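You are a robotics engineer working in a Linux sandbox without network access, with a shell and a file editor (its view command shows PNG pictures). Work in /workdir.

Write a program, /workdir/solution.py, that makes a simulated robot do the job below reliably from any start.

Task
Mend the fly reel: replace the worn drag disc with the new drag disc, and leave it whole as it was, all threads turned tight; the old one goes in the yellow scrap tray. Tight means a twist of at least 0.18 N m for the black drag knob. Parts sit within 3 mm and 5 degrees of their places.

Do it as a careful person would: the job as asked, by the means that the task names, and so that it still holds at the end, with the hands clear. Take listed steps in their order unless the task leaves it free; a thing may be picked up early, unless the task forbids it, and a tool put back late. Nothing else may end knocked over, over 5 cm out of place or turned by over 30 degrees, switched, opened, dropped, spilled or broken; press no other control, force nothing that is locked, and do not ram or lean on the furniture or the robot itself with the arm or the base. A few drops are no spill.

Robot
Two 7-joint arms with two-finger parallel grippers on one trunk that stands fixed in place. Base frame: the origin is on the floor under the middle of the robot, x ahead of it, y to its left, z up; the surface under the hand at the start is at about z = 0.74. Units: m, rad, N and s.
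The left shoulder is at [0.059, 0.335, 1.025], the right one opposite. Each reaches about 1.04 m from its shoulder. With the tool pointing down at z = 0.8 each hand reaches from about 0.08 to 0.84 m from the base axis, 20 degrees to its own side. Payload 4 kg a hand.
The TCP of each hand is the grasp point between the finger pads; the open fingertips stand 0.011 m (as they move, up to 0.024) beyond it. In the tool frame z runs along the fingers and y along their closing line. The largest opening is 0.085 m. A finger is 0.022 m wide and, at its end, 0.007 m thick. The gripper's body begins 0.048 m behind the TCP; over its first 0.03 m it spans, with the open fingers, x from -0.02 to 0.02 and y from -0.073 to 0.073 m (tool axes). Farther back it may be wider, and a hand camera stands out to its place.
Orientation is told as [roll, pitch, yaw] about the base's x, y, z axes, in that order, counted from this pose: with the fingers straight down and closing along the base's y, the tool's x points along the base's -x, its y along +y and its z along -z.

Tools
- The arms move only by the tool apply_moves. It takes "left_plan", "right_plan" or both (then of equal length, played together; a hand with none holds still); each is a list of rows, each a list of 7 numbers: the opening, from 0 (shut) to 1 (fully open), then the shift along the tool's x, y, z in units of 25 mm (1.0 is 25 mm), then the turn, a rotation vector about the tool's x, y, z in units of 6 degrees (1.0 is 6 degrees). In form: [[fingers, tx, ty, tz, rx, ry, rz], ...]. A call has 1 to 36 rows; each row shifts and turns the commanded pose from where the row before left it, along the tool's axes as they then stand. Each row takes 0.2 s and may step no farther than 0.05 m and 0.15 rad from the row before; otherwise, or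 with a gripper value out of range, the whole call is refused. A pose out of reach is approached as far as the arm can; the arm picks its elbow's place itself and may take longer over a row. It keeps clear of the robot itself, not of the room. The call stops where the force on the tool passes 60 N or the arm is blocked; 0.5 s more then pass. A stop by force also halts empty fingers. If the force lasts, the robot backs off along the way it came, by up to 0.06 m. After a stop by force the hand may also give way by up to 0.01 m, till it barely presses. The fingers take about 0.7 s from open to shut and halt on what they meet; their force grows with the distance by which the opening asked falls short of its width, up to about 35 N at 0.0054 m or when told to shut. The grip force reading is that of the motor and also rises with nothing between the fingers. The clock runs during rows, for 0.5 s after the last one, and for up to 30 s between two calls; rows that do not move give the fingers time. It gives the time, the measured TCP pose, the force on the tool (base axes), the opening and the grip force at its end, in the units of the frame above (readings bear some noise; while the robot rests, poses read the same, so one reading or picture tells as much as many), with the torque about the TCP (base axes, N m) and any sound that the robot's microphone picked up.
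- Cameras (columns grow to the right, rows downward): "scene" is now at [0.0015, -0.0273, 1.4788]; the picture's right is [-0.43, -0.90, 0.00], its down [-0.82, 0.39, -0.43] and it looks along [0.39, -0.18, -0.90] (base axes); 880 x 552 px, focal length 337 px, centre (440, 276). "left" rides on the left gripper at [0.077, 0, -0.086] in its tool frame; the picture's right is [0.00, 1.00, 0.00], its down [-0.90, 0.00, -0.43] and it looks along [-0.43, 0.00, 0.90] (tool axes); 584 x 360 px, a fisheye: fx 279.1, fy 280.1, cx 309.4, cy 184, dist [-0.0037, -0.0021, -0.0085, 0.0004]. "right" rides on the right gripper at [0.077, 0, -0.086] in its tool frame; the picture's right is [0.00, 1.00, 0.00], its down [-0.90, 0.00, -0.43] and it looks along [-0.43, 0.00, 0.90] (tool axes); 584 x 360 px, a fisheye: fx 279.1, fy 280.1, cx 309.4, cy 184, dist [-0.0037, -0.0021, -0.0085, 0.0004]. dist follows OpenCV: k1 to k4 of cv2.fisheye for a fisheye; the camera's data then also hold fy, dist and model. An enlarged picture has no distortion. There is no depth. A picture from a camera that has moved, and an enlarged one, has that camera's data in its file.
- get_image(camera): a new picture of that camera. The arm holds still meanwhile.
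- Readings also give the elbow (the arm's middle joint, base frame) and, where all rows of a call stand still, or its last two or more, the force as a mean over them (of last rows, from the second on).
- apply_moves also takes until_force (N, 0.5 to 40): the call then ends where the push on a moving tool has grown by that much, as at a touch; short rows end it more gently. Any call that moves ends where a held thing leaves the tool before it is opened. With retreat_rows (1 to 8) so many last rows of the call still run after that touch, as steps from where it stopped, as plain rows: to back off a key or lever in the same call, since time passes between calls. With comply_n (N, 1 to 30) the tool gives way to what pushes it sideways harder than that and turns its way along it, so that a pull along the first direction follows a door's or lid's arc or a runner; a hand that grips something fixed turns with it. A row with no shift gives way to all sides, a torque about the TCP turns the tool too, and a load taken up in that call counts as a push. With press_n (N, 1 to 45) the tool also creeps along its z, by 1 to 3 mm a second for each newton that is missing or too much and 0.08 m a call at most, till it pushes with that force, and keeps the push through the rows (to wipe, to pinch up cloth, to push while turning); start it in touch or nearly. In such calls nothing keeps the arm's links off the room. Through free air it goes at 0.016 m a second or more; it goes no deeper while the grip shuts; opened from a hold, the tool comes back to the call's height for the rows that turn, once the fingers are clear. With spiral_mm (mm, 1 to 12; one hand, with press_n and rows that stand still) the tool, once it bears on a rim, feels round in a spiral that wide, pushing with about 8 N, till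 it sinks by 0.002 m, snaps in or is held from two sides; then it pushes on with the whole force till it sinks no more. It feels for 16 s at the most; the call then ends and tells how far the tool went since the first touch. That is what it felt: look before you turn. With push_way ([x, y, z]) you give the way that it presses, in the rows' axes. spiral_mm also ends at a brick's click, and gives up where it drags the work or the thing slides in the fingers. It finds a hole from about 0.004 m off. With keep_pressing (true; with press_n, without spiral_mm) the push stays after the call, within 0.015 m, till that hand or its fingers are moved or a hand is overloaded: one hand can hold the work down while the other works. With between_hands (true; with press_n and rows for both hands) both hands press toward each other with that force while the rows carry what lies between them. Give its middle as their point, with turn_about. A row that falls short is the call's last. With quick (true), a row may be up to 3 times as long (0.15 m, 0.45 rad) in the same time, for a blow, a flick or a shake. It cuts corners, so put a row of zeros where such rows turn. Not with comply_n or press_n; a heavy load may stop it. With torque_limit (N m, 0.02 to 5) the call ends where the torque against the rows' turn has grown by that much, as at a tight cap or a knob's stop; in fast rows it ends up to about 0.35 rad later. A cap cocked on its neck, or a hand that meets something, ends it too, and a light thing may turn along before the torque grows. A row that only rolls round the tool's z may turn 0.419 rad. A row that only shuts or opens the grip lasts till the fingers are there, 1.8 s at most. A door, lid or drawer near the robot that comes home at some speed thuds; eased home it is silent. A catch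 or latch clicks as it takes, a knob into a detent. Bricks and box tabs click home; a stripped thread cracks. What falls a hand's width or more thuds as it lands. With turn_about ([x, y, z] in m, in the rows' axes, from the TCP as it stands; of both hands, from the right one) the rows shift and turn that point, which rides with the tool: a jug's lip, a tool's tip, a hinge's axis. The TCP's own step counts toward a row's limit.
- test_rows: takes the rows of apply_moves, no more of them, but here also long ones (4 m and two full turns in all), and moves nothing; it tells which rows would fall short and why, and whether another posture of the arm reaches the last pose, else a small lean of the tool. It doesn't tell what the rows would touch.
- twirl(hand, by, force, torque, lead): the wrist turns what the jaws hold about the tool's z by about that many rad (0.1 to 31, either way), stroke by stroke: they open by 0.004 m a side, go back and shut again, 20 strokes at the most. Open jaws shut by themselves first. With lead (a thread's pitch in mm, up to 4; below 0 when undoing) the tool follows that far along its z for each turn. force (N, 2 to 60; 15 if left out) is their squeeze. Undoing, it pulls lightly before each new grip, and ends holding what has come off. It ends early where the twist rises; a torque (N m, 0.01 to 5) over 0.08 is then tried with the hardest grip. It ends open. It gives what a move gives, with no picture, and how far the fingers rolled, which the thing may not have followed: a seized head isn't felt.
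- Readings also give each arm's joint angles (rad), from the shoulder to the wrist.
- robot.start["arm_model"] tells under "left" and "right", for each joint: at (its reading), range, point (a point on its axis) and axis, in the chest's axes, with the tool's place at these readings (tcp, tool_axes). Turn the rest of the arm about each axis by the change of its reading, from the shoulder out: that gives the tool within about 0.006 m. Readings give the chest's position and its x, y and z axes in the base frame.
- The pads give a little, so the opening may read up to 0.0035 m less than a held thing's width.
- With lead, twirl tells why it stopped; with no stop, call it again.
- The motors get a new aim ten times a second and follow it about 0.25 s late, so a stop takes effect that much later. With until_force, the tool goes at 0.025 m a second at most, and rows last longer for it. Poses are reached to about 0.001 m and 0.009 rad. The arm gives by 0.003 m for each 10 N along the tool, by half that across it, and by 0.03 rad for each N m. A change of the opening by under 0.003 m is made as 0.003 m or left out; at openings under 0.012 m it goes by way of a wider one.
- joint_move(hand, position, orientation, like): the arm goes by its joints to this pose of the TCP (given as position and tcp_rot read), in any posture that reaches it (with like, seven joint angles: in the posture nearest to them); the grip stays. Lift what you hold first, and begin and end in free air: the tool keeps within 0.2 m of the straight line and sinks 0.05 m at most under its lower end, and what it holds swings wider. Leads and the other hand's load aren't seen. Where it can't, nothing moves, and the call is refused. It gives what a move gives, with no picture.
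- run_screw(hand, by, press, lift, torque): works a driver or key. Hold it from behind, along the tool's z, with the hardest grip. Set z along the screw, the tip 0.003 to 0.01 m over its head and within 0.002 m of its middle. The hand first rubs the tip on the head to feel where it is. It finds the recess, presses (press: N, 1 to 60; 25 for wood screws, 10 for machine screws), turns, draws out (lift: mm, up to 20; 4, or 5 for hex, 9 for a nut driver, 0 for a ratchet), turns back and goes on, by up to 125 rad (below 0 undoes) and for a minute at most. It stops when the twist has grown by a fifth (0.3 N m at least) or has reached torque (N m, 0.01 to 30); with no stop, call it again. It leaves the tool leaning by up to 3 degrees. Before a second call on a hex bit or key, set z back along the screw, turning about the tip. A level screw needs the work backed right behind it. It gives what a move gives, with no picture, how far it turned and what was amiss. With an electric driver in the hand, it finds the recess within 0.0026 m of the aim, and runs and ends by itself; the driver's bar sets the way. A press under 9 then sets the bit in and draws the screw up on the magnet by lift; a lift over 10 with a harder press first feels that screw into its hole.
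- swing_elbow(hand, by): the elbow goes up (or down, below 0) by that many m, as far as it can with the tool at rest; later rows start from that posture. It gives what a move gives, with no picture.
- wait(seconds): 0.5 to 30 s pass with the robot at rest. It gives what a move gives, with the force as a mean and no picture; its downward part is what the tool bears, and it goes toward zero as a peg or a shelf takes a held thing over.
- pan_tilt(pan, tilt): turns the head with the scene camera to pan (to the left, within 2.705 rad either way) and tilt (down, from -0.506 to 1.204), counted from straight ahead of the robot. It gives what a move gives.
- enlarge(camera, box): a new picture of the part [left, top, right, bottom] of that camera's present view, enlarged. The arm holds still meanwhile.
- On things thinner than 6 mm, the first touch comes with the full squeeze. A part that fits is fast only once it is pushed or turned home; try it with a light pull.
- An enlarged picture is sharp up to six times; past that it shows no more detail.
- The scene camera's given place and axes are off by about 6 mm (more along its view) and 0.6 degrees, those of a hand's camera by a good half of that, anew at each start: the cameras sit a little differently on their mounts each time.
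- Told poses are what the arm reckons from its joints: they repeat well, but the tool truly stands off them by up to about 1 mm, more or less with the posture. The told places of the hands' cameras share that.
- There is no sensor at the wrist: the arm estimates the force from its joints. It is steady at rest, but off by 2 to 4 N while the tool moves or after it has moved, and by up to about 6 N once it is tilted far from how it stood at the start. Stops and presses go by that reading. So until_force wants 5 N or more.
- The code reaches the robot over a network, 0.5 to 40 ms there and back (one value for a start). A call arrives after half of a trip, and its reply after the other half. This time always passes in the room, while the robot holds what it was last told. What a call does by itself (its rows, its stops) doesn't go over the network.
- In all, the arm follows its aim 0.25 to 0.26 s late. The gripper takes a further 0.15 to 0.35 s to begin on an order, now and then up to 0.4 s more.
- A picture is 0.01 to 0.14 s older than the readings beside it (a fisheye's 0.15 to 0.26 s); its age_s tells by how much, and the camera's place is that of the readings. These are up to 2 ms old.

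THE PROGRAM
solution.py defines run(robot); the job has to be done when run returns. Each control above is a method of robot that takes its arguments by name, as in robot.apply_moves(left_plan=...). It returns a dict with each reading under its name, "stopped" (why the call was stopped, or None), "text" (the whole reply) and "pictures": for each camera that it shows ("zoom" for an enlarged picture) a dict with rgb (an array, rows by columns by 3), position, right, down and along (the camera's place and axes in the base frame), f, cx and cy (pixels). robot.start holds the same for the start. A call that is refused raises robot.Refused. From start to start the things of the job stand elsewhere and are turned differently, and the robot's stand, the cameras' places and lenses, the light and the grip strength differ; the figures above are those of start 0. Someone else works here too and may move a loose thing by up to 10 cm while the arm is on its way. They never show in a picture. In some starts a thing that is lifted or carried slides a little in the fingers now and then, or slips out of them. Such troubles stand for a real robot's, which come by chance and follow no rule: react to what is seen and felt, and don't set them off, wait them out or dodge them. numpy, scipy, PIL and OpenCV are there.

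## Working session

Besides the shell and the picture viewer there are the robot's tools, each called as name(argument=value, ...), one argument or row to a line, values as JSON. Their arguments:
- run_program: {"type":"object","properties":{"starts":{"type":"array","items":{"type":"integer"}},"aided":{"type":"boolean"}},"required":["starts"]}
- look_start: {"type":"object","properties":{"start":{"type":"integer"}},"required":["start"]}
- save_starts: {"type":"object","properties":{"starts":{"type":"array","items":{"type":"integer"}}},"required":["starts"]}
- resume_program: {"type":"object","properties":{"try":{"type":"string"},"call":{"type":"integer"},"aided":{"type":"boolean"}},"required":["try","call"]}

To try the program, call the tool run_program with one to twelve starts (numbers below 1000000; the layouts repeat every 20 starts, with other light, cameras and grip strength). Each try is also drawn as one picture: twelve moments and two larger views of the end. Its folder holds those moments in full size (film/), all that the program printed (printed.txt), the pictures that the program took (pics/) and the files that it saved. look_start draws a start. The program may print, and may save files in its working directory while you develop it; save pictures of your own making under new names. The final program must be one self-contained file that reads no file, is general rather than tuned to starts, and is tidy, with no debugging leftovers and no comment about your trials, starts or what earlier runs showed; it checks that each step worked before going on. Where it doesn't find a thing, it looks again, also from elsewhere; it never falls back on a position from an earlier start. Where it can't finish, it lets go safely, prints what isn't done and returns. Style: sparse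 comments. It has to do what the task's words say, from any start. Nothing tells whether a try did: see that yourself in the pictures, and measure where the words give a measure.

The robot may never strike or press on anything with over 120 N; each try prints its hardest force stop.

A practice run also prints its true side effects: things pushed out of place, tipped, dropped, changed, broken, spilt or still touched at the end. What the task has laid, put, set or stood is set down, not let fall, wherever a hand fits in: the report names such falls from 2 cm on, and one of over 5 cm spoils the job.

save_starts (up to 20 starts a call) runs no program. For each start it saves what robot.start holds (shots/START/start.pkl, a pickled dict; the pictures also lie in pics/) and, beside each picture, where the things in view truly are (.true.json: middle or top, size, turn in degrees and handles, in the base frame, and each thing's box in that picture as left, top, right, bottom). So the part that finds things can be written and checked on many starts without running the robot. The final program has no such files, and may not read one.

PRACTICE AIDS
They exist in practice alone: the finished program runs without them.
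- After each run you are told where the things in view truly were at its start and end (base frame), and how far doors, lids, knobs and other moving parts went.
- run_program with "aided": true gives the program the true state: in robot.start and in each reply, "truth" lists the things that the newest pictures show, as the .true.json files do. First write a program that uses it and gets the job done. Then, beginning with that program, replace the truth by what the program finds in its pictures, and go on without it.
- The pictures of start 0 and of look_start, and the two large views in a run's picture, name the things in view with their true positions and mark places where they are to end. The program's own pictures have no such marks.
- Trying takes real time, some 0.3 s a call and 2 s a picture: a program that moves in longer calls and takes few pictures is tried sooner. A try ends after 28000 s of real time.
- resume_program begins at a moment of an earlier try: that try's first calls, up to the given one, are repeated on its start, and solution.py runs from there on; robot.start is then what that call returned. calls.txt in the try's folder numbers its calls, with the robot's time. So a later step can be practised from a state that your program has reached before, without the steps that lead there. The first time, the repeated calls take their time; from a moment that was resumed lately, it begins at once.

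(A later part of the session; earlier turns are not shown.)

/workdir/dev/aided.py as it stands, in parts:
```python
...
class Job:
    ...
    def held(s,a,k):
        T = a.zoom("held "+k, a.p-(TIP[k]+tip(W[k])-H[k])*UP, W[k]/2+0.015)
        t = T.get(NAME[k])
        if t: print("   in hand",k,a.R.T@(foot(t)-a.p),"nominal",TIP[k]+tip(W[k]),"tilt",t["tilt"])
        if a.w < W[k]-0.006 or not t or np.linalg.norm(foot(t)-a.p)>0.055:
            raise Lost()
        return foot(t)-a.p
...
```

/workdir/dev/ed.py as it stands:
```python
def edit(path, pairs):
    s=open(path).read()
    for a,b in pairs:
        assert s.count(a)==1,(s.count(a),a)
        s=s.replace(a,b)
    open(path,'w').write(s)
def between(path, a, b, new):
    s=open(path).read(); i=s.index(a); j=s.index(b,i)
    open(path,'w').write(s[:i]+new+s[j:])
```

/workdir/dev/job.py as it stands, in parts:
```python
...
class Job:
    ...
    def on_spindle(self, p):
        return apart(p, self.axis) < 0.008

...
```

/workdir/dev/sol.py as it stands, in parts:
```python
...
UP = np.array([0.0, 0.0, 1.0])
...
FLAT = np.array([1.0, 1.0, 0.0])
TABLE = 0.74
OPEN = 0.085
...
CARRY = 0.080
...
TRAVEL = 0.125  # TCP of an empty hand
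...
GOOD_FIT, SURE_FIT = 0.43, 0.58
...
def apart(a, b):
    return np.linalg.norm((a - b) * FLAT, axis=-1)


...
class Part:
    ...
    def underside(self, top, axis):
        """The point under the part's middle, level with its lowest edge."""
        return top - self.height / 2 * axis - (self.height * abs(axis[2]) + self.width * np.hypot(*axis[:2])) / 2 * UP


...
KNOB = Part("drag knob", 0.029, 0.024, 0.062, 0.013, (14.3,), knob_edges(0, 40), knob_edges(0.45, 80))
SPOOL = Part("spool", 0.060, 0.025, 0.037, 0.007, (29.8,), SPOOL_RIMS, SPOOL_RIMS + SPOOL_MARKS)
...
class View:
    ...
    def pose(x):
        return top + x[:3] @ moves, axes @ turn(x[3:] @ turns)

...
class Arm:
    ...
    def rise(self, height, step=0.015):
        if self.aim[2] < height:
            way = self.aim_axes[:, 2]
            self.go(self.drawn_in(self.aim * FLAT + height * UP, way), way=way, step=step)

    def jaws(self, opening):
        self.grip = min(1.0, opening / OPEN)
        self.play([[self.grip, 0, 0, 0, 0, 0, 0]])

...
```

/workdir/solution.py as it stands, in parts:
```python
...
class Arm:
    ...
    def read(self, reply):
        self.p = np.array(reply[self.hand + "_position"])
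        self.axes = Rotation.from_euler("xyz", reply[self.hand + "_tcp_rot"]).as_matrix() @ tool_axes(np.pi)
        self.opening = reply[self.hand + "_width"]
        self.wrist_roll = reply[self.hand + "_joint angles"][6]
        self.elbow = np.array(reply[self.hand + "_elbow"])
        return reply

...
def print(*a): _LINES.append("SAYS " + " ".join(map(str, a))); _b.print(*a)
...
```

```bash
cd /workdir; cat dev/mk.sh; wc -l dev/sol.py dev/job.py; cat dev/sol.py
```

```text
cd /workdir; if [ "$1" = pure ]; then cat dev/sol.py dev/job.py > solution.py; else cat dev/sol.py dev/job.py dev/tail.py > solution.py; fi; python3 -c "import solution"; rm -rf __pycache__
  542 dev/sol.py
  465 dev/job.py
 1007 total
"""Mends the fly reel: swaps its worn drag disc for the new one."""
from collections import namedtuple
from contextlib import suppress
from operator import attrgetter

import cv2
import numpy as np
from scipy.optimize import minimize
from scipy.spatial.transform import Rotation

UP = np.array([0.0, 0.0, 1.0])
DOWN = -UP
FLAT = np.array([1.0, 1.0, 0.0])
TABLE = 0.74
OPEN = 0.085
WRIST = 0.3095  # TCP to wrist centre
REACH = 0.725  # shoulder to wrist centre
SPINDLE = 0.0693  # heights are counted from the table
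CARRY = 0.080
THREAD = 0.068  # foot of the knob as it meets the thread
KNOB_GRIP = 0.013  # TCP above the knob while it is turned
TORQUE = 0.4
STAND_SIZE = (0.125, 0.180)
STAND_AXIS = -0.0137  # spindle, ahead of the stand's middle
ROD = 0.062  # rod, ahead of the spindle
TRAY_SIZE = (0.110, 0.120)
TRAY_FLOOR, TRAY_RIM = 0.004, 0.022
TRAVEL = 0.125  # TCP of an empty hand
HAND_GAP = 0.27  # kept from the resting hand
GOOD_FIT, SURE_FIT = 0.43, 0.58
TOPPLED = 0.7  # rad


class Trouble(Exception):
    """A step went wrong and may be tried again."""


class GiveUp(Exception):
    """A step cannot be done."""


def unit(v):
    return v / np.linalg.norm(v, axis=-1, keepdims=True)


def wrap(angle):
    return (angle + np.pi) % (2 * np.pi) - np.pi


def ahead(heading):
    return np.array([np.cos(heading), np.sin(heading), 0.0])


def bearing(v):
    return np.arctan2(v[1], v[0])


def apart(a, b):
    return np.linalg.norm((a - b) * FLAT, axis=-1)


def turn(vector):
    return Rotation.from_rotvec(vector).as_matrix()


def swing(a, b):
    """The smallest rotation from direction a to direction b."""
    axis = np.cross(a, b)
    sine = np.linalg.norm(axis)
    return turn(axis / max(sine, 1e-12) * np.arctan2(sine, a @ b))


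def leaning(heading, lean):
    return np.sin(lean) * ahead(heading) + np.cos(lean) * DOWN


def tool_axes(heading, way=DOWN):
    """Fingers along `way`, the camera's side towards `heading`."""
    return swing(DOWN, way) @ np.column_stack([ahead(heading), ahead(heading - np.pi / 2), DOWN])


def over(p, height=TRAVEL):
    return p * FLAT + (TABLE + height) * UP


def tilt(axis):
    return np.arccos(np.clip(axis[2], -1, 1))


def fingers(part, p, heading):
    """Where the open fingers come down beside a part."""
    return [p + side * (part.width / 2 + 0.012) * ahead(heading + np.pi / 2) for side in (1, -1)]


def fingertip(opening):
    """How far the fingertips stand beyond the TCP."""
    return np.sqrt(0.05715 ** 2 - (0.03716 - (OPEN - opening) / 2) ** 2) - 0.03242


# Shapes of the parts

NEAR, FAR = 1, -1
BORE = 3.3


def edge(radius, depth=0.0, side=0, count=40, at=(0.0, 0.0), lobes=0.0):
    """A circular edge, in mm below the top face: points, their neighbours, and whence they are seen."""
    def points(angle):
        r = radius + lobes * np.cos(10 * angle)
        return np.column_stack([at[0] + r * np.cos(angle), at[1] + r * np.sin(angle), 0 * r - depth]) / 1000

    angle = np.linspace(0, 2 * np.pi, count, endpoint=False)
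    return np.column_stack([points(angle), points(angle + 0.02), side * np.cos(angle), side * np.sin(angle)])


def knob_edges(lobes, count):
    return [edge(13.07, 0, 0, count, lobes=0.9 * lobes), edge(14.5, 1.65, 0, count, lobes=lobes),
            edge(14.5, 11.2, NEAR, count, lobes=lobes)]


def visible(edges, view, top, axes):
    facing = edges[:, 6:] @ unit(((view.eye - top) @ axes)[:2])
    return edges[(facing > 0.45) | ~edges[:, 6:].any(1)]


class Part:
    coarseness = 1.0

    def __init__(self, name, width, height, seat, bite, radii, rough, exact=None):
        self.name, self.width, self.height, self.seat = name, width, height, seat
        self.bite = bite  # fingertips above the foot when gripping
        self.radii = radii
        self.round = exact is None
        self.rough = np.vstack(rough)
        self.exact = np.vstack(exact or rough)

    def edges(self, view, top, axes, rough=False):
        return visible(self.rough if rough else self.exact, view, top, axes)

    def underside(self, top, axis):
        """The point under the part's middle, level with its lowest edge."""
        return top - self.height / 2 * axis - (self.height * abs(axis[2]) + self.width * np.hypot(*axis[:2])) / 2 * UP


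class FallenKnob:
    """The knob in any attitude, known by its outline and its bore."""
    name, height, coarseness, round = "fallen knob", 0.024, 2.5, True
    solids = [np.vstack([edge(13.07), edge(14.5, 1.65), edge(14.5, 11.2), edge(13.07, 12.8)])[:, :3],
              np.vstack([edge(7.5, 12.8, count=24), edge(7.5, 24, count=24)])[:, :3]]

    def edges(self, view, top, axes, rough=False):
        pixels = [view.project(top + solid @ axes.T) for solid in self.solids]
        found = [edge(BORE, 24, count=16)[:, :6]] if unit(view.eye - top) @ axes[:, 2] < -0.5 else []
        for solid, own, other in zip(self.solids, pixels, pixels[::-1]):
            hull, cover = solid[cv2.convexHull(own, returnPoints=False)[:, 0]], cv2.convexHull(other)
            points = np.vstack([np.linspace(a, b, int(np.linalg.norm(b - a) / 0.003) + 1, endpoint=False)
                                for a, b in zip(hull, np.roll(hull, -1, 0))])
            bare = [cv2.pointPolygonTest(cover, pixel.tolist(), False) < 0
                    for pixel in view.project(top + points @ axes.T)]
            found.append(np.hstack([points, np.roll(points, -1, 0)])[bare])
        return np.vstack(found)


SPOOL_RIMS = [edge(29.5), edge(30, 0.5, NEAR), edge(30, 2, NEAR), edge(4.7, count=16)]
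SPOOL_MARKS = [edge(3.62, count=10, at=16.55 * ahead(a)) for a in np.radians(np.arange(22.5, 360, 45))]
SPOOL_MARKS += [edge(3.8, -1.5, count=12, at=(0, 24)), edge(3.7, -10, count=12, at=(0, -24))]
DISC_RIMS = [edge(19.85), edge(19.85, 3, NEAR), edge(6.47, count=24), edge(6.47, 3, FAR, 24), edge(4.53, 3, FAR, 24)]
SCORE_MARKS = [edge(r + d, -0.1, count=16) for r in (9.92, 13.4, 16.87) for d in (-0.4, 0.4)]

KNOB = Part("drag knob", 0.029, 0.024, 0.062, 0.013, (14.3,), knob_edges(0, 40), knob_edges(0.45, 80))
SPOOL = Part("spool", 0.060, 0.025, 0.037, 0.007, (29.8,), SPOOL_RIMS, SPOOL_RIMS + SPOOL_MARKS)
PLATE = Part("pressure plate", 0.037, 0.008, 0.046, 0.0015, (18.2, 5.0),
             [edge(17.7), edge(18.55, 0.85), edge(18.55, 7.2, NEAR), edge(5.4, count=24), edge(4.55, 0.8, count=24)])
WORN = Part("worn disc", 0.042, 0.009, 0.037, 0.0015, (20.4, 6.3), DISC_RIMS + SCORE_MARKS)
NEW = Part("new disc", 0.042, 0.009, 0.037, 0.0015, (20.2, 6.3), DISC_RIMS)
FRAME = Part("reel frame", 0.066, 0.0, 0.037, 0.0, (10.0, 31.5),
             [edge(10), edge(30.7, 1.5), edge(32.4, 1.5), edge(30.6, 6.5, FAR)])
TIP = np.vstack([edge(1.95, count=24), edge(2.9, 1, count=24), edge(2.9, 6.9, NEAR, 24)])
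BENEATH = {NEW: FRAME, PLATE: NEW, SPOOL: PLATE, KNOB: SPOOL}

FALLEN = FallenKnob()

TILTS = [UP] + [-leaning(heading, 0.4) for heading in np.radians(range(0, 360, 60))]
RESTS = [-leaning(0.0, 3.14)] + [-leaning(*np.radians([h, lean])) for h in range(0, 360, 15) for lean in (61, 90)]

Pose = namedtuple("Pose", "top axes score")  # top: middle of the top face
score_of = attrgetter("score")


# Vision

class View:
    def __init__(self, picture, shift=0.0):
        self.lens = picture
        self.rgb = picture["rgb"]
        self.eye = np.array(picture["position"], float) + shift
        self.axes = np.array([picture[key] for key in ("right", "down", "along")], float)

    def project(self, points):
        lens = self.lens
        x, y, z = np.moveaxis(np.float32(points - self.eye) @ np.float32(self.axes.T), -1, 0)
        if lens.get("model") == "fisheye":
            r = np.hypot(x, y) + 1e-9
            angle = np.arctan2(r, z)
            scale = angle * np.polyval([*lens["dist"][::-1], 1], angle ** 2) / r
        else:
            scale = 1 / np.maximum(z, 1e-3)
        return np.float32(np.stack([lens["cx"] + lens["f"] * x * scale,
                                    lens["cy"] + lens.get("fy", lens["f"]) * y * scale], -1))

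    def box(self, points):
        """The part of the picture that shows these points."""
        pixels = self.project(np.array(points))
        size = np.array(self.rgb.shape[1::-1])
        low = np.clip(pixels.min(0), 0, size - 24)
        return [int(v) for v in (*low, *np.clip(pixels.max(0), low + 24, size))]

    def from_above(self, grid):
        return cv2.remap(self.rgb, self.project(grid), None, cv2.INTER_LINEAR)


def plane(centre, half, step):
    span = np.arange(-half, half + step / 2, step)
    return centre + np.stack(np.broadcast_arrays(span[None, :], span[:, None], 0), -1)


def nudges(half):
    return plane(np.zeros(3), half, 0.0001).reshape(-1, 3)


def gradients(rgb, blur):
    """Products xx, xy, yy of the gradients, summed over the colours."""
    light = cv2.GaussianBlur(np.log(np.float32(rgb) + 20), (0, 0), blur)
    x, y = cv2.Sobel(light, -1, 1, 0) * blur / 8, cv2.Sobel(light, -1, 0, 1) * blur / 8
    return np.float32(np.dstack([(x * x).sum(2), (x * y).sum(2), (y * y).sum(2)]))


def support(view, field, edges, top, axes, shifts=np.zeros((1, 3))):
    """How well the picture bears out these edges, up to 1, for each shift of the pose."""
    points = top + edges[:, :3] @ axes.T
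    x, y = unit(view.project(top + edges[:, 3:6] @ axes.T) - view.project(points) + 1e-6).T
    xx, xy, yy = cv2.split(cv2.remap(field, view.project(points + shifts[:, None]), None, cv2.INTER_LINEAR))
    along = np.sqrt(np.abs(xx * x * x + 2 * xy * x * y + yy * y * y))
    across = np.sqrt(np.abs(xx * y * y - 2 * xy * x * y + yy * x * x))
    return ((across - along) / (across + along + 0.03)).mean(1)


def refine(view, field, part, top, axes, free_tilt):
    edges = part.edges(view, top, axes)
    ray = unit(top - view.eye)
    moves = np.array([view.axes[0], np.cross(ray, view.axes[0]), 5 * ray]) / 1000
    turns = 0.05 * np.eye(3)[[free_tilt, free_tilt, not part.round]]

    def pose(x):
        return top + x[:3] @ moves, axes @ turn(x[3:] @ turns)

    count = 3 + len(turns)
    simplex = np.vstack([np.zeros(count), 0.25 * np.eye(count)])
    best = minimize(lambda x: -support(view, field, edges, *pose(x))[0], simplex[0], method="Nelder-Mead",
                    options=dict(initial_simplex=simplex, xatol=0.02, fatol=1e-4, maxfev=400))
    return Pose(*pose(best.x), -best.fun)


def sweep(view, field, edges, top, axes, span, step, depths):
    """For each depth along the line of sight, the pose at the best shift across it."""
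    ray = unit(top - view.eye)
    across = unit(np.cross(ray, view.axes[0]))
    shifts = plane(np.zeros(3), span, step).reshape(-1, 3) @ [np.cross(across, ray), across, ray]
    for start in top + depths[:, None] * ray:
        scores = support(view, field, edges, start, axes, shifts)
        yield Pose(start + shifts[scores.argmax()], axes, scores.max())


def fit(view, part, guess, tilts=(UP,), span=0.010):
    """The pose of a part near `guess` in an enlarged picture; its axis is tilts[0] unless it is clearly not."""
    pixels_per_mm = view.lens["f"] / (1000 * (guess - view.eye) @ view.axes[2])
    coarse, fine = (gradients(view.rgb, max(1.0, mm * pixels_per_mm)) for mm in (0.35 * part.coarseness, 0.16))

    def scan(axis):
        top, axes = guess + part.height / 2 * (axis - tilts[0]), swing(UP, axis)
        return list(sweep(view, coarse, part.edges(view, top, axes, rough=True), top, axes,
                          span, 0.0006 * part.coarseness, np.linspace(-0.012, 0.012, 9) * part.coarseness))

    def polish(starts, free_tilt):
        for top, axes, _ in sorted(starts, key=score_of)[-4:]:
            if not part.round:
                spins = axes @ turn(np.radians(np.arange(0, 360, 2.5))[:, None] * UP)
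                axes = max(spins, key=lambda a: support(view, coarse, part.edges(view, top, a), top, a)[0])
            top, axes, _ = refine(view, coarse, part, top, axes, free_tilt)
            top, axes, _ = max(sweep(view, fine, part.edges(view, top, axes), top, axes,
                                     0.0012, 0.0002, np.linspace(-0.0075, 0.0075, 11)), key=score_of)
            yield refine(view, fine, part, top, axes, free_tilt)

    starts = [scan(axis) for axis in tilts]
    straight = max(polish(starts[0], False), key=score_of)
    tilted = max(polish(sum(starts, []), True), key=score_of)
    pose = tilted if tilted.score > straight.score + 0.04 else straight
    return pose._replace(score=0.0) if mistaken(view, fine, part, pose) else pose


def mistaken(view, field, part, pose):
    """Tells a look-alike: the other disc by its colour, the knob upside down by its bore."""
    if part in (NEW, WORN):
        red, _, blue = np.median(view.from_above(pose.top + edge(15)[None, :, :3] @ pose.axes.T)[0], 0) + 8
        return (red > 1.58 * blue) != (part is NEW)
    return part is KNOB and support(view, field, edge(BORE, -12), pose.top, pose.axes, nudges(0.002)).max() > 0.5


def spindle_tip(view, guess):
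    shifts = nudges(0.0012)
    scores = support(view, gradients(view.rgb, 1.5), visible(TIP, view, guess, np.eye(3)), guess, np.eye(3), shifts)
    return guess + shifts[scores.argmax()] * (scores.max() > 0.3)


def circles(view, part, centre, half, heights, count=4):
    """Likely places of a part's top face in a wide picture, best first."""
    x, y, _ = np.moveaxis(plane(np.zeros(3), 36, 1), -1, 0)
    rings = [np.exp(-((np.hypot(x, y) - r) / 0.7) ** 2) for r in part.radii]
    kernel = sum(ring / ring.sum() for ring in rings) / len(rings) * np.exp(2j * np.arctan2(y, x))
    found = []
    for height in heights:
        grid = plane(centre * FLAT + height * UP, half, 0.001)
        xx, xy, yy = cv2.split(gradients(view.from_above(grid), 0.8))
        total = xx + yy + 0.03 ** 2
        scores = cv2.filter2D((xx - yy) / total, -1, kernel.real) + cv2.filter2D(2 * xy / total, -1, kernel.imag)
        peaks = (scores == cv2.dilate(scores, np.ones((21, 21)))) & (scores > 0.15)
        found += zip(scores[peaks], grid[peaks])
    places = []
    for _, place in sorted(found, key=lambda item: -item[0]):
        if len(places) < count and all(unit(place - view.eye) @ unit(p - view.eye)
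                                       < np.cos(0.008 / np.linalg.norm(p - view.eye)) for p in places):
            places.append(place)
    return places


class ColourMap:
    """The table seen from above, sorted by colour relative to its green top."""
    STEP = 0.002

    def __init__(self, view, centre, half):
        self.grid = plane(centre, half, self.STEP)
        rgb = view.from_above(self.grid)
        light = np.log(cv2.GaussianBlur(np.float32(rgb), (0, 0), 1) + 8)
        red, blue = light[..., 0] - light[..., 1], light[..., 2] - light[..., 1]
        top = (red < 0.05) & (blue < 0.05) & (blue > -0.6) & (red + blue < -0.12)
        if top.any():
            red, blue = red - np.median(red[top]), blue - np.median(blue[top])
        self.green = np.hypot(red, blue) < 0.12
        self.blue = (blue > 0.2) & (np.abs(red) < 0.16) & rgb.any(2)
        self.yellow = (blue < -0.65) & (red > 0.2) & (red < 0.7)

    def rectangle(self, colour, size):
        """Middle and heading of a rectangle of that colour on the table, or None."""
        signed = np.float32(getattr(self, colour)) - np.float32(self.green)
        offsets = plane(np.zeros(3), 0.13, self.STEP)
        best = (0.6, None)
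        for heading in np.radians(np.arange(-88, 89, 2)):
            beyond = np.maximum(np.abs(offsets @ ahead(heading)) - size[0] / 2,
                                np.abs(offsets @ ahead(heading + np.pi / 2)) - size[1] / 2)
            inside, around = beyond < 0, (beyond > 0) & (beyond < 0.02)
            scores = cv2.filter2D(signed, -1, inside / inside.sum() - around / around.sum())
            if scores.max() > best[0]:
                best = scores.max(), (self.grid.reshape(-1, 3)[scores.argmax()], heading)
        return best[1]

    def clearance(self):
        green = cv2.medianBlur(np.uint8(self.green), 5)
        return cv2.distanceTransform(green, cv2.DIST_L2, 5) * self.STEP


# Motion

class Arm:
    def __init__(self, robot, hand):
        self.robot, self.hand = robot, hand
        self.side = 1 if hand == "left" else -1
        self.shoulder = np.array([0.059, 0.335 * self.side, 1.025])
        self.home = np.array([0.33, 0.43 * self.side, 1.0])
        self.read(robot.start)
        self.resync()
        self.grip = min(1.0, self.opening / OPEN)
        self.camera = View(robot.start["pictures"][hand])
        self.camera_eye = (self.camera.eye - self.p) @ self.axes
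        self.camera_axes = self.camera.axes @ self.axes
        self.camera_error = np.zeros(3)
        self.way = DOWN
        self.calibrated = self.resting = self.settled = False

    def read(self, reply):
        self.p = np.array(reply[self.hand + "_position"])
        self.axes = Rotation.from_euler("xyz", reply[self.hand + "_tcp_rot"]).as_matrix() @ tool_axes(np.pi)
        self.opening = reply[self.hand + "_width"]
        self.wrist_roll = reply[self.hand + "_joint angles"][6]
        self.elbow = np.array(reply[self.hand + "_elbow"])
        return reply

    def resync(self):
        self.aim, self.aim_axes = self.p, self.axes

    def stretch(self, p, way=DOWN):
        return np.linalg.norm(p - WRIST * way - self.shoulder, axis=-1)

    def azimuth(self, p):
        return bearing(p - self.shoulder)

    def lean_for(self, p):
        """The least outward lean of the fingers that brings p within reach."""
        leans = np.arange(0, 0.6, 0.02)
        return next((a for a in leans if self.stretch(p, leaning(self.azimuth(p), a)) <= REACH), np.inf)

    def drawn_in(self, p, way=DOWN):
        while self.stretch(p, way) > REACH and apart(p, self.shoulder) > 0.3:
            p = p - 0.002 * ahead(self.azimuth(p))
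        return p

    @property
    def heading(self):
        """Counted so that a turn to any other heading stays within the wrist's range."""
        rough = self.azimuth(self.aim) - self.side * self.wrist_roll
        return rough + wrap(bearing(swing(self.aim_axes[:, 2], DOWN) @ self.aim_axes[:, 0]) - rough)

    def play(self, rows, **options):
        self.resting = self.settled = False
        rows = [[float(v) for v in row] for row in rows]
        for i in range(0, len(rows), 36):
            reply = self.read(self.robot.apply_moves(**{self.hand + "_plan": rows[i:i + 36]}, **options))
            stop = reply["stopped"]
            if stop and "changed by as much" in stop:
                return True
            if stop or any("out of reach" in key for key in reply):
                self.resync()
                raise Trouble(stop or f"the {self.hand} arm fell short")
        return False

    def go(self, p, heading=None, way=DOWN, step=0.035, **options):
        """Moves in a straight line; tells whether a touch ended the move."""
        first, first_way = self.heading, self.aim_axes[:, 2]
        last = first if heading is None else self.azimuth(p) + np.clip(wrap(heading - self.azimuth(p)), -2.8, 2.8)
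        shift = p - self.aim
        angle = abs(last - first) + 1.1 * np.linalg.norm(way - first_way)
        count = int(max(np.linalg.norm(shift) / step, angle / 0.13)) + 1
        frames = [tool_axes(first + t * (last - first), unit(first_way + t * (way - first_way)))
                  for t in np.linspace(0, 1, count + 1)]
        touched = self.play([[self.grip, *(shift @ a / count / 0.025),
                              *(Rotation.from_matrix(a.T @ b).as_rotvec() / np.radians(6))]
                             for a, b in zip(frames, frames[1:])], **options)
        if touched:
            self.aim = self.aim + unit(shift) * ((self.p - self.aim) @ unit(shift))
        else:
            self.aim = p + 0.3 * (self.p - p)
        self.aim_axes = frames[-1] @ turn(0.3 * Rotation.from_matrix(frames[-1].T @ self.axes).as_rotvec())
        self.way = way
        return touched

    def lower(self, p, force=6, step=0.002):
        return self.go(p, way=self.way, step=step, until_force=force)

    def press(self, rows, **options):
        """Pushes down through the rows; however that ends, the caller judges it by where the hand is."""
        with suppress(Trouble):
            self.play(rows, press_n=7, push_way=(DOWN @ self.axes).tolist(), **options)
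        self.resync()

    def feel_around(self):
        self.press([[self.grip, 0, 0, 0, 0, 0, 0]], spiral_mm=2.5)

    def start_thread(self, centre):
        about = ((centre - self.p) @ self.axes).tolist()
        self.press([[self.grip, 0, 0, 0, *(1.3 * DOWN @ self.axes)]] * 6, turn_about=about)

    def rise(self, height, step=0.015):
        if self.aim[2] < height:
            way = self.aim_axes[:, 2]
            self.go(self.drawn_in(self.aim * FLAT + height * UP, way), way=way, step=step)

    def jaws(self, opening):
        self.grip = min(1.0, opening / OPEN)
        self.play([[self.grip, 0, 0, 0, 0, 0, 0]])

    def twirl(self, **options):
        self.resting = self.settled = False
        reply = self.read(self.robot.twirl(hand=self.hand, **options))
        self.resync()
        self.grip = min(1.0, self.opening / OPEN)
        return reply["stopped"] or ""

    def rest(self):
        if not self.resting:
            self.rise(TABLE + 0.14, step=0.03)
            self.go(self.home, 0.0)
            self.resting = True

    def picture(self, around=None, radius=None):
        """A picture from the hand: the whole view, or enlarged around a point."""
        if not self.settled:
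            self.read(self.robot.wait(seconds=0.5))
            self.settled = True
        if around is None:
            return View(self.robot.get_image(camera=self.hand)["pictures"][self.hand], self.axes @ self.camera_error)
        self.camera.eye = self.p + self.axes @ (self.camera_eye + self.camera_error)
        self.camera.axes = self.camera_axes @ self.axes.T
        box = self.camera.box([around + radius * ahead(a) for a in np.arange(0, 2 * np.pi, 0.4)])
        reply = self.robot.enlarge(camera=self.hand, box=box)
        return View(reply["pictures"]["zoom"], self.axes @ self.camera_error)

    def examine(self, part, guess, tilts=(UP,), span=0.010):
        pose = fit(self.picture(guess, part.width / 2 + span + 0.002), part, guess, tilts, span)
        return pose if pose.score > GOOD_FIT else None

    def posture(self, p, heading, lean=0.0):
        """Heading and way of the fingers for working at p."""
        lean = max(lean, min(self.lean_for(p + 0.02 * UP), 0.6))
        return (self.azimuth(p), leaning(self.azimuth(p), lean)) if lean else (heading, DOWN)

    def hover(self, p, heading, way=DOWN, back=0.025):
        """Brings the camera over p."""
        self.rise(TABLE + 0.10, step=0.03)
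        target = p - tool_axes(heading, way) @ [back, 0, 0.07]
        self.go(self.drawn_in(over(target, max(TRAVEL, target[2] - TABLE)), way), heading, way)
        if abs((self.elbow - self.shoulder) @ ahead(self.azimuth(self.p) + np.pi / 2)) > 0.12:
            self.read(self.robot.swing_elbow(hand=self.hand, by=0.15))
            self.resync()

    def calibrate(self, part, top):
        """Finds how far the camera sits off its told place, by viewing one part from several sides."""
        azimuth, terms, seen = self.azimuth(top), [], []
        for heading, lean in ((azimuth + 1.3, 0.0), (azimuth - 1.3, 0.0), (azimuth, 0.5)):
            way = leaning(azimuth, lean)
            target = top - tool_axes(heading, way) @ [0.02, 0, 0.07]
            self.go(self.drawn_in(over(target, max(0.10, target[2] - TABLE)), way), heading, way)
            pose = self.examine(part, top, span=0.016)
            if pose is None:
                raise Trouble(f"the {part.name} went out of sight")
            terms.append(np.hstack([-self.axes, np.eye(3)]))
            seen.append(pose.top)
        terms, seen = np.vstack(terms), np.hstack(seen)
        solution = np.linalg.lstsq(terms, seen, rcond=None)[0]
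        if np.abs(terms @ solution - seen).max() > 0.002:
            raise Trouble(f"the views of the {part.name} disagree")
        self.camera_error = self.camera_error + solution[:3]
        self.calibrated = True
        return solution[3:]
```

```bash
cd /workdir; cat dev/job.py
```

```text
# The job

class Job:
    def __init__(self, robot):
        self.robot = robot
        self.arms = [Arm(robot, "left"), Arm(robot, "right")]
        self.table = TABLE
        self.scene_error = np.zeros(3)
        self.place = {}
        self.axis = self.heading = self.tray = self.spin = None
        self.held = self.grasp = self.wide = None
        self.blocked = []

    # Looking

    def overviews(self):
        """The table as the head sees it, first ahead and then to either side."""
        for pan in (0.0, 0.4, -0.4):
            self.robot.pan_tilt(pan=pan, tilt=0.9)
            centre = over(0.6 * ahead(pan), 0.01)
            self.wide = View(self.robot.get_image(camera="scene")["pictures"]["scene"], self.scene_error)
            yield self.from_head(centre + [[x, y, 0] for x in (-0.32, 0.32) for y in (-0.42, 0.42)]), centre

    def from_head(self, points):
        return View(self.robot.enlarge(camera="scene", box=self.wide.box(points))["pictures"]["zoom"], self.scene_error)

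    def stand_back(self):
        for arm in self.arms:
            arm.rest()

    def find_rectangle(self, name, colour, size):
        self.stand_back()
        for view, centre in self.overviews():
            found = ColourMap(view, centre, 0.42).rectangle(colour, size)
            if found:
                return found
        raise GiveUp(f"the {name} is not in sight")

    def find_stand(self):
        middle, heading = self.find_rectangle("reel stand", "blue", STAND_SIZE)
        return middle + STAND_AXIS * ahead(heading), heading

    def follow_stand(self):
        """Notes where the stand and the parts on its spindle are, in case it has been moved."""
        axis, heading = self.find_stand()
        if apart(axis, self.axis) > 0.005:
            for part, p in self.place.items():
                if self.on_spindle(p):
                    self.place[part] = axis * FLAT + p * UP
            self.axis, self.heading = axis, heading

    def recognise(self, view, part, guess):
        """The pose of a part that stands, leans or lies on something near `guess`, or None."""
        shapes = [(part, guess, (UP,)), (part, guess, TILTS)]
        if part is KNOB:
            shapes.append((FALLEN, guess - KNOB.height * UP, RESTS))
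        for shape in shapes:
            pose = fit(view, *shape, span=0.016)
            foot = part.underside(pose.top, pose.axes[:, 2])
            highest = CARRY if apart(foot, self.axis) < 0.08 else 0.025 if part is KNOB else 0.055
            if pose.score > GOOD_FIT and foot[2] < self.table + highest:
                return pose
        return None

    def inspect(self, part, guess):
        return self.recognise(self.arm.picture(guess, part.width / 2 + 0.018), part, guess)

    def inspect_from_head(self, part, guess):
        return self.recognise(self.from_head(plane(guess, 0.06, 0.12).reshape(-1, 3)), part, guess)

    def best_lead(self, part, view, centre, half, count, inspect):
        """Where in a wide picture the part is, judged by a close look at each likely place."""
        levels = self.table + part.height + np.arange(0.004, part.seat + 0.01, 0.011)
        best = None
        for lead in circles(view, part, centre, half, levels, count):
            pose = inspect(part, lead)
            if pose and (best is None or pose.score > best.score):
                best = pose
            if best and best.score > SURE_FIT:
                break
        return best

    def search_table(self, part):
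        self.stand_back()
        for view, centre in self.overviews():
            pose = self.best_lead(part, view, centre, 0.42, 10, self.inspect_from_head)
            if pose:
                return pose.top
        raise GiveUp(f"the {part.name} is not in sight")

    def search_nearby(self, part):
        for height in (TRAVEL, TRAVEL + 0.08):
            self.arm.rise(TABLE + height, step=0.03)
            pose = self.best_lead(part, self.arm.picture(), self.place[part], 0.2, 5, self.inspect)
            if pose:
                return pose.top
        return self.search_table(part)

    def locate(self, part, goal=None):
        """Brings the fittest hand over the part and measures its pose."""
        mounted = self.on_spindle(self.place[part])
        searches = [self.search_nearby, self.search_nearby, self.search_table, self.search_nearby]
        for _ in range(10):
            guess = self.place[part]
            arm = self.take_arm(guess, guess if goal is None else goal)
            arm.hover(guess, *arm.posture(guess, self.clear_heading(part)))
            pose = self.inspect(part, guess)
            if pose and not arm.calibrated:
                self.place[part] = arm.calibrate(part, pose.top)
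            elif mounted and not (pose and self.on_spindle(pose.top)):
                mounted = False
                self.follow_stand()
            elif pose:
                self.place[part] = pose.top
                if apart(pose.top, guess) < 0.012:
                    return pose
            elif searches:
                self.place[part] = searches.pop(0)(part)
        raise GiveUp(f"the {part.name} cannot be made out")

    def tray_near(self, p):
        found = ColourMap(self.arm.picture(), over(p, TRAY_RIM - 0.004), 0.22).rectangle("yellow", TRAY_SIZE)
        return found and found[0]

    def find_spindle(self, beneath):
        """The spindle's tip, or None if the part that should lie on the spindle isn't seen there."""
        level = beneath.seat + beneath.height
        guess = self.axis * FLAT + (self.table + level) * UP
        view = self.arm.picture(guess, beneath.width / 2 + 0.010)
        pose = fit(view, beneath, guess)
        if pose.score > GOOD_FIT and self.on_spindle(pose.top) and abs(pose.top[2] - guess[2]) < 0.004:
            self.axis = spindle_tip(view, pose.top + (SPINDLE - level) * UP)
            return self.axis
        return None

    def check_grasp(self):
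        """Measures how the part lies in the fingers; tells whether it could be seen."""
        arm, part, (top, axes, _) = self.arm, self.held, self.grasp
        tilts = arm.axes @ turn(np.outer([0, -0.3, 0.3, -0.6, 0.6], [0, 1, 0])) @ axes[:, 2]
        pose = arm.examine(part, arm.p + arm.axes @ top, tilts)
        self.feel()
        if pose:
            self.note_grasp(part, pose)
        return pose is not None

    def note_grasp(self, part, pose):
        arm = self.arm
        self.held, self.grasp = part, Pose((pose.top - arm.p) @ arm.axes, arm.axes.T @ pose.axes, pose.score)

    def feel(self):
        if abs(self.arm.opening - self.held.width) > 0.005:
            raise Trouble(f"the {self.held.name} is not in the fingers")

    # Choosing

    def take_arm(self, place, goal):
        def effort(arm):
            here, there = arm.stretch(over(place)), arm.stretch(over(goal))
            crowded = any(apart(place, other.home) < HAND_GAP for other in self.arms if other is not arm)
            return crowded, max(here, REACH), max(here, there, 0.69) + 0.01 * (arm is not self.arm)

        arm = min(self.arms, key=effort)
        if arm is not self.arm:
            self.arm.rest()
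        self.arm = arm
        return arm

    def for_other_arm(self, goal, reach):
        own = self.arm.stretch(over(goal))
        return own > reach and min(arm.stretch(over(goal)) for arm in self.arms) < own - 0.01

    def on_spindle(self, p):
        return apart(p, self.axis) < 0.008

    def clear_heading(self, part):
        """A heading at which the fingers miss what stands round the part."""
        p = self.place[part]
        obstacles = [(point, 0.0) for point in self.blocked]
        if not self.on_spindle(p):
            obstacles += [(place, other.width / 2) for other, place in self.place.items() if other is not part]
            obstacles += [(self.axis, FRAME.width / 2)]
            rod = self.axis + ROD * ahead(self.heading)
            obstacles += [(rod + y * ahead(self.heading + np.pi / 2), 0.012) for y in np.linspace(-0.08, 0.08, 9)]

        def room(offset):
            gaps = [apart(finger, centre) - radius
                    for finger in fingers(part, p, self.heading + offset) for centre, radius in obstacles]
            return min(gaps + [0.02]) - 0.003 * abs(offset)

        limit = 0.6 if self.on_spindle(p) else 1.5
        return self.heading + max(np.arange(-limit, limit + 0.01, 0.3), key=room)

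    def free_spot(self, room=0.06, distance=0.0):
        """Bare table near the stand that both hands reach, at least `distance` from the working shoulder."""
        view, centre = next(self.overviews())
        colours = ColourMap(view, over(centre, 0.0), 0.42)
        grid = colours.grid
        shortfalls = [room - colours.clearance(), distance - apart(grid, self.arm.shoulder),
                      *((arm.stretch(over(grid)) - 0.69) / 2 for arm in self.arms),
                      *(2 * (HAND_GAP - apart(grid, arm.home)) for arm in self.arms)]
        cost = apart(grid, self.axis - 0.13 * ahead(self.heading)) + 20 * np.maximum(shortfalls, 0).sum(0)
        return grid.reshape(-1, 3)[cost.argmin()] * FLAT + self.table * UP

    def upright(self, heading):
        """Heading and way of the fingers that stand the held part upright, the spool turned as it was."""
        axes = self.grasp.axes
        if self.held is SPOOL:
            heading = self.heading + self.spin - bearing(tool_axes(0.0) @ swing(axes[:, 2], DOWN) @ axes[:, 0])
        return heading, swing(tool_axes(heading) @ axes[:, 2], UP) @ DOWN

    def skew(self):
        """How far the held part leans in the fingers."""
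        return tilt(-self.grasp.axes[:, 2])

    # Handling

    def approach(self, part, pose):
        """Heading and way of the fingers for gripping a part, and where their tips go."""
        axis = pose.axes[:, 2]
        heading, way = self.arm.posture(pose.top, self.clear_heading(part))
        if part is KNOB and tilt(axis) > TOPPLED:
            head = pose.top - 0.006 * axis
            ground = max(head[2] - 0.006 * abs(axis[2]) - part.width / 2 * np.hypot(*axis[:2]), self.table)
            return bearing(axis) if axis[2] > -0.8 else heading, DOWN, head * FLAT + (ground + 0.004) * UP
        if tilt(axis) > 0.1 and way is DOWN:
            way = -axis
        corner = 0.011 * np.linalg.norm(np.cross(way, axis))
        return heading, way, pose.top - (part.height - part.bite - corner) * axis

    def pick(self, part, pose):
        arm = self.arm
        heading, way, tips = self.approach(part, pose)
        target = tips - fingertip(part.width) * way
        arm.jaws(part.width + 0.016)
        arm.go(target - (part.height + 0.010) * way, heading, way)
        if arm.lower(target, force=8, step=0.005) and arm.p[2] > target[2] + 0.0025:
            self.blocked += fingers(part, pose.top, heading)
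            raise Trouble(f"a finger met something beside the {part.name}")
        arm.jaws(0.0)
        if abs(arm.opening - part.width) > 0.004:
            arm.jaws(part.width + 0.016)
            raise Trouble(f"the fingers missed the {part.name}")
        self.note_grasp(part, pose)
        self.blocked = []

    def to_foot(self, axes):
        """From the TCP to the held part's underside, with the tool at these axes."""
        return self.held.underside(axes @ self.grasp.top, axes @ self.grasp.axes[:, 2])

    def foot(self):
        return self.arm.p + self.to_foot(self.arm.axes)

    def lift(self):
        self.arm.rise(self.arm.p[2] + self.table + CARRY - self.foot()[2])

    def carry(self, foot, heading, way):
        self.arm.go(self.arm.drawn_in(foot - self.to_foot(tool_axes(heading, way)), way), heading, way)
        self.feel()

    def release(self):
        arm, part = self.arm, self.held
        self.place[part] = self.foot() + part.height * UP
        self.held = None
        arm.jaws(part.width + 0.012)
        arm.go(arm.aim - 0.03 * arm.way, way=arm.way, step=0.015)
        arm.resync()

    def set_down(self, spot, heading, way):
        self.carry(spot + 0.015 * UP, heading, way)
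        if not self.arm.lower(self.arm.aim - 0.025 * UP, force=5) or self.foot()[2] > spot[2] + 0.013:
            raise Trouble(f"the {self.held.name} found no rest")
        self.release()

    def park(self):
        if self.held is KNOB and self.skew() > TOPPLED:
            return self.stand_up()
        spot = self.free_spot()
        self.carry(spot + CARRY * UP, *self.upright(self.heading))
        self.check_grasp()
        self.set_down(spot, *self.upright(self.heading))

    def stand_up(self):
        """Sets a part that was picked up lying down again, turned as far towards upright as the hand can lean."""
        spot = self.free_spot(room=0.09, distance=0.58)
        heading = self.arm.azimuth(spot)
        way = leaning(heading, min(self.skew(), 1.3))
        self.carry(spot + CARRY * UP, heading, DOWN)
        self.carry(spot + 0.05 * UP, heading, way)
        self.set_down(spot, heading, way)

    def scrap(self):
        arm = self.arm
        if self.for_other_arm(self.tray, REACH + 0.04):
            return self.park()
        heading, way = arm.posture(over(self.tray, 0.03), 0.0, lean=0.15)
        self.carry(over(self.tray - 0.055 * ahead(heading), CARRY), heading, way)
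        tray = self.tray_near(self.tray)
        if tray is None or apart(tray, self.tray) > 0.03:
            self.tray = self.find_rectangle("scrap tray", "yellow", TRAY_SIZE)[0] if tray is None else tray
            raise Trouble("the scrap tray stands elsewhere")
        self.tray = tray
        spot = (tray - 0.008 * ahead(heading)) * FLAT + (self.table + TRAY_FLOOR) * UP
        self.carry(spot + 0.04 * UP, heading, way)
        self.set_down(spot, heading, way)

    def mount(self):
        """Puts the held part on the spindle; if it lies badly in the hand, sets it down for a new grip."""
        arm, part = self.arm, self.held
        heading, way = self.upright(self.heading)
        if self.for_other_arm(self.axis, REACH) or self.skew() > 0.2 or abs(wrap(heading - self.heading)) > 0.65:
            return self.park()
        self.carry(over(self.axis - 0.035 * ahead(heading), CARRY + 0.01), heading, way)
        tip = self.find_spindle(BENEATH[part])
        if tip is None:
            self.park()
            self.follow_stand()
            raise Trouble(f"the {BENEATH[part].name} was not seen in its place")
        self.carry(tip + 0.009 * UP, heading, way)
        if not self.check_grasp() or self.skew() > 0.2:
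            return self.park()
        arm.aim = arm.p
        self.carry(tip + 0.004 * UP, *self.upright(heading))
        seat = tip[2] - SPINDLE + (THREAD if part is KNOB else part.seat)
        arm.lower(arm.aim - (self.foot()[2] - seat + 0.006) * UP)
        self.feel()
        if part is KNOB or self.foot()[2] > seat + 0.002:
            arm.feel_around()
            self.feel()
        if self.foot()[2] > seat + 0.0025 or apart(self.foot(), tip) > 0.007:
            raise Trouble(f"the {part.name} did not go on the spindle")
        if part is KNOB:
            arm.start_thread(self.foot())
        self.release()

    def twirl(self, pose, direction, **options):
        arm = self.arm
        arm.jaws(KNOB.width + 0.016)
        target = pose.top + KNOB_GRIP * UP
        arm.go(target + 0.02 * UP, self.heading)
        if arm.lower(target, force=8, step=0.005):
            raise Trouble("a finger met the drag knob")
        stop = arm.twirl(by=13 * direction, lead=direction, force=30, **options)
        if arm.opening < KNOB.width - 0.005:
            arm.jaws(KNOB.width + 0.016)
            raise Trouble("the fingers missed the drag knob")
        return stop

    def unscrew(self, pose):
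        if "come off" in self.twirl(pose, -1):
            self.arm.jaws(0.0)
            self.note_grasp(KNOB, pose._replace(top=self.arm.p - KNOB_GRIP * UP))

    def recover(self):
        arm = self.arm
        arm.read(self.robot.wait(seconds=0.5))
        if self.held and abs(arm.opening - self.held.width) > 0.005:
            self.place[self.held] = self.foot() * FLAT + (self.table + self.held.height + 0.005) * UP
            self.held = None
        if not self.held:
            arm.rise(TABLE + TRAVEL)

    # Steps

    def persist(self, attempt, failure):
        """Repeats an attempt until it gives a result."""
        for _ in range(14):
            try:
                result = attempt()
                if result:
                    return result
            except Trouble as trouble:
                print(f"Trying again: {trouble}")
                self.recover()
        raise GiveUp(failure)

    def bring(self, part, deliver, done, goal=None):
        """Fetches and delivers a part until it is seen where it belongs."""
        def attempt():
            if not self.held:
                pose = self.locate(part, goal)
                if done(part, pose):
                    return pose
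                if part is SPOOL and self.spin is None:
                    self.spin = bearing(pose.axes[:, 0]) - self.heading
                if part is KNOB and self.on_spindle(pose.top):
                    self.unscrew(pose)
                else:
                    self.pick(part, pose)
            if self.held:
                self.lift()
                deliver()
            return None

        return self.persist(attempt, f"the {part.name} could not be brought to its place")

    def parked(self, part, pose):
        return apart(pose.top, self.axis) > 0.1

    def scrapped(self, part, pose):
        tray = self.tray_near(pose.top)
        return tray is not None and apart(tray, pose.top) < 0.05 and pose.top[2] < self.table + TRAY_RIM

    def seated(self, part, pose):
        gap = pose.top[2] - part.height - self.table - part.seat
        turned = part is SPOOL and abs(wrap(bearing(pose.axes[:, 0]) - self.heading - self.spin)) > 0.3
        return (self.on_spindle(pose.top) and tilt(pose.axes[:, 2]) < 0.08 and not turned
                and gap < (THREAD - KNOB.seat if part is KNOB else 0.0) + 0.003)

    def tighten(self):
        def attempt():
            pose = self.bring(KNOB, self.mount, self.seated, self.axis)
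            if "torque asked" not in self.twirl(pose, 1, torque=TORQUE):
                return False
            if self.locate(KNOB).top[2] < self.table + KNOB.seat + KNOB.height + 0.0015:
                return True
            self.bring(KNOB, self.park, self.parked)
            return False

        self.persist(attempt, "the drag knob does not come tight")

    def survey(self):
        self.axis, self.heading = self.find_stand()
        self.place[KNOB] = over(self.axis, KNOB.seat + KNOB.height)
        top = self.persist(lambda: self.locate(KNOB), "the drag knob cannot be measured").top
        axis, self.heading = self.find_stand()
        self.axis, self.scene_error = top, (top - axis) * FLAT
        self.table = top[2] - KNOB.seat - KNOB.height
        for part in (SPOOL, PLATE, WORN):
            self.place[part] = top * FLAT + (self.table + part.seat + part.height) * UP
        self.place[NEW] = self.search_table(NEW)
        self.tray = self.find_rectangle("scrap tray", "yellow", TRAY_SIZE)[0]

    def steps(self):
        yield "find the reel, the new disc and the tray", self.survey
        for part in (KNOB, SPOOL, PLATE):
            yield f"take off the {part.name}", lambda part=part: self.bring(part, self.park, self.parked)
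        yield "scrap the worn disc", lambda: self.bring(WORN, self.scrap, self.scrapped, self.tray)
        for part in (NEW, PLATE, SPOOL):
            yield f"put on the {part.name}", lambda part=part: self.bring(part, self.mount, self.seated, self.axis)
        yield "screw the drag knob tight", self.tighten

    def withdraw(self):
        try:
            if self.held:
                self.lift()
                self.park()
            self.stand_back()
        except (Trouble, self.robot.Refused) as trouble:
            print(f"The hands are not clear: {trouble}")


def run(robot):
    job = Job(robot)
    steps = list(job.steps())
    try:
        while steps:
            steps[0][1]()
            steps.pop(0)
        print("The reel has its new drag disc and the knob is tight.")
    except (GiveUp, Trouble, robot.Refused) as reason:
        print(f"Stopped, as {reason}. Not done: " + "; ".join(name for name, _ in steps))
    job.withdraw()
```

```bash
cd /workdir; cp dev/job.py dev/job_before_tidy.py; cp dev/sol.py dev/sol_before_tidy.py; cat > /tmp/e1.py <<'EOF'
import sys; sys.path.insert(0,'/workdir/dev')
from ed import edit
edit('/workdir/dev/job.py', [
("""            foot = part.underside(pose.top, pose.axes[:, 2])
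            highest = CARRY if apart(foot, self.axis) < 0.08 else 0.025 if part is KNOB else 0.055
            if pose.score > GOOD_FIT and foot[2] < self.table + highest:
                return pose
        return None
""",
"""            if pose.score > GOOD_FIT and self.supported(part, pose):
                return pose
        return None

    def supported(self, part, pose):
        \"\"\"False for a fit that floats higher than the part could lie there.\"\"\"
        foot = part.underside(pose.top, pose.axes[:, 2])
        highest = SPOOL.height if part is KNOB else SPOOL.height + 0.03
        return foot[2] < self.table + (CARRY if apart(foot, self.axis) < 0.08 else highest)
"""),
("""            self.place[self.held] = self.foot() * FLAT + (self.table + self.held.height + 0.005) * UP
            self.held = None
        if not self.held:
            arm.rise(TABLE + TRAVEL)
""",
"""            part, foot, self.held = self.held, self.foot(), None
            level = part.seat if self.on_spindle(foot) else 0.005
            self.place[part] = foot * FLAT + (self.table + level + part.height) * UP
        if not self.held:
            arm.rise(TABLE + TRAVEL)
            if arm.grip == 0:
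                arm.jaws(OPEN)
"""),
])
EOF
python3 /tmp/e1.py; sh dev/mk.sh pure; awk 'length>120{print FILENAME": "FNR": "length}' solution.py; python3 -m pyflakes solution.py 2>&1 | head; grep -n "open(" solution.py; wc -l solution.py
```

```text
python3.13: No module named pyflakes
1014 solution.py
```

```bash
cd /workdir; cat > /tmp/e2.py <<'EOF'
import sys; sys.path.insert(0,'/workdir/dev')
from ed import edit
edit('/workdir/dev/job.py', [("            if arm.grip == 0:\n", "            if arm.opening < 0.004:\n")])
EOF
python3 /tmp/e2.py; sh dev/mk.sh pure; python3 - <<'EOF'
import ast,re
src=open('/workdir/solution.py').read()
t=ast.parse(src)
names=set()
for n in ast.walk(t):
    if isinstance(n,(ast.FunctionDef,ast.ClassDef)): names.add(n.name)
for n in t.body:
    if isinstance(n,ast.Assign):
        for tg in n.targets:
            for x in ast.walk(tg):
                if isinstance(x,ast.Name): names.add(x.id)
    if isinstance(n,(ast.Import,ast.ImportFrom)):
        for a in n.names: names.add(a.asname or a.name)
for n in ast.walk(t):
    if isinstance(n,ast.Attribute) and isinstance(n.ctx,ast.Store): names.add(n.attr)
for nm in sorted(names):
    c=len(re.findall(r'\b'+nm+r'\b',src))
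    if c<2: print(nm,c)
EOF
```

```text
run 1
```

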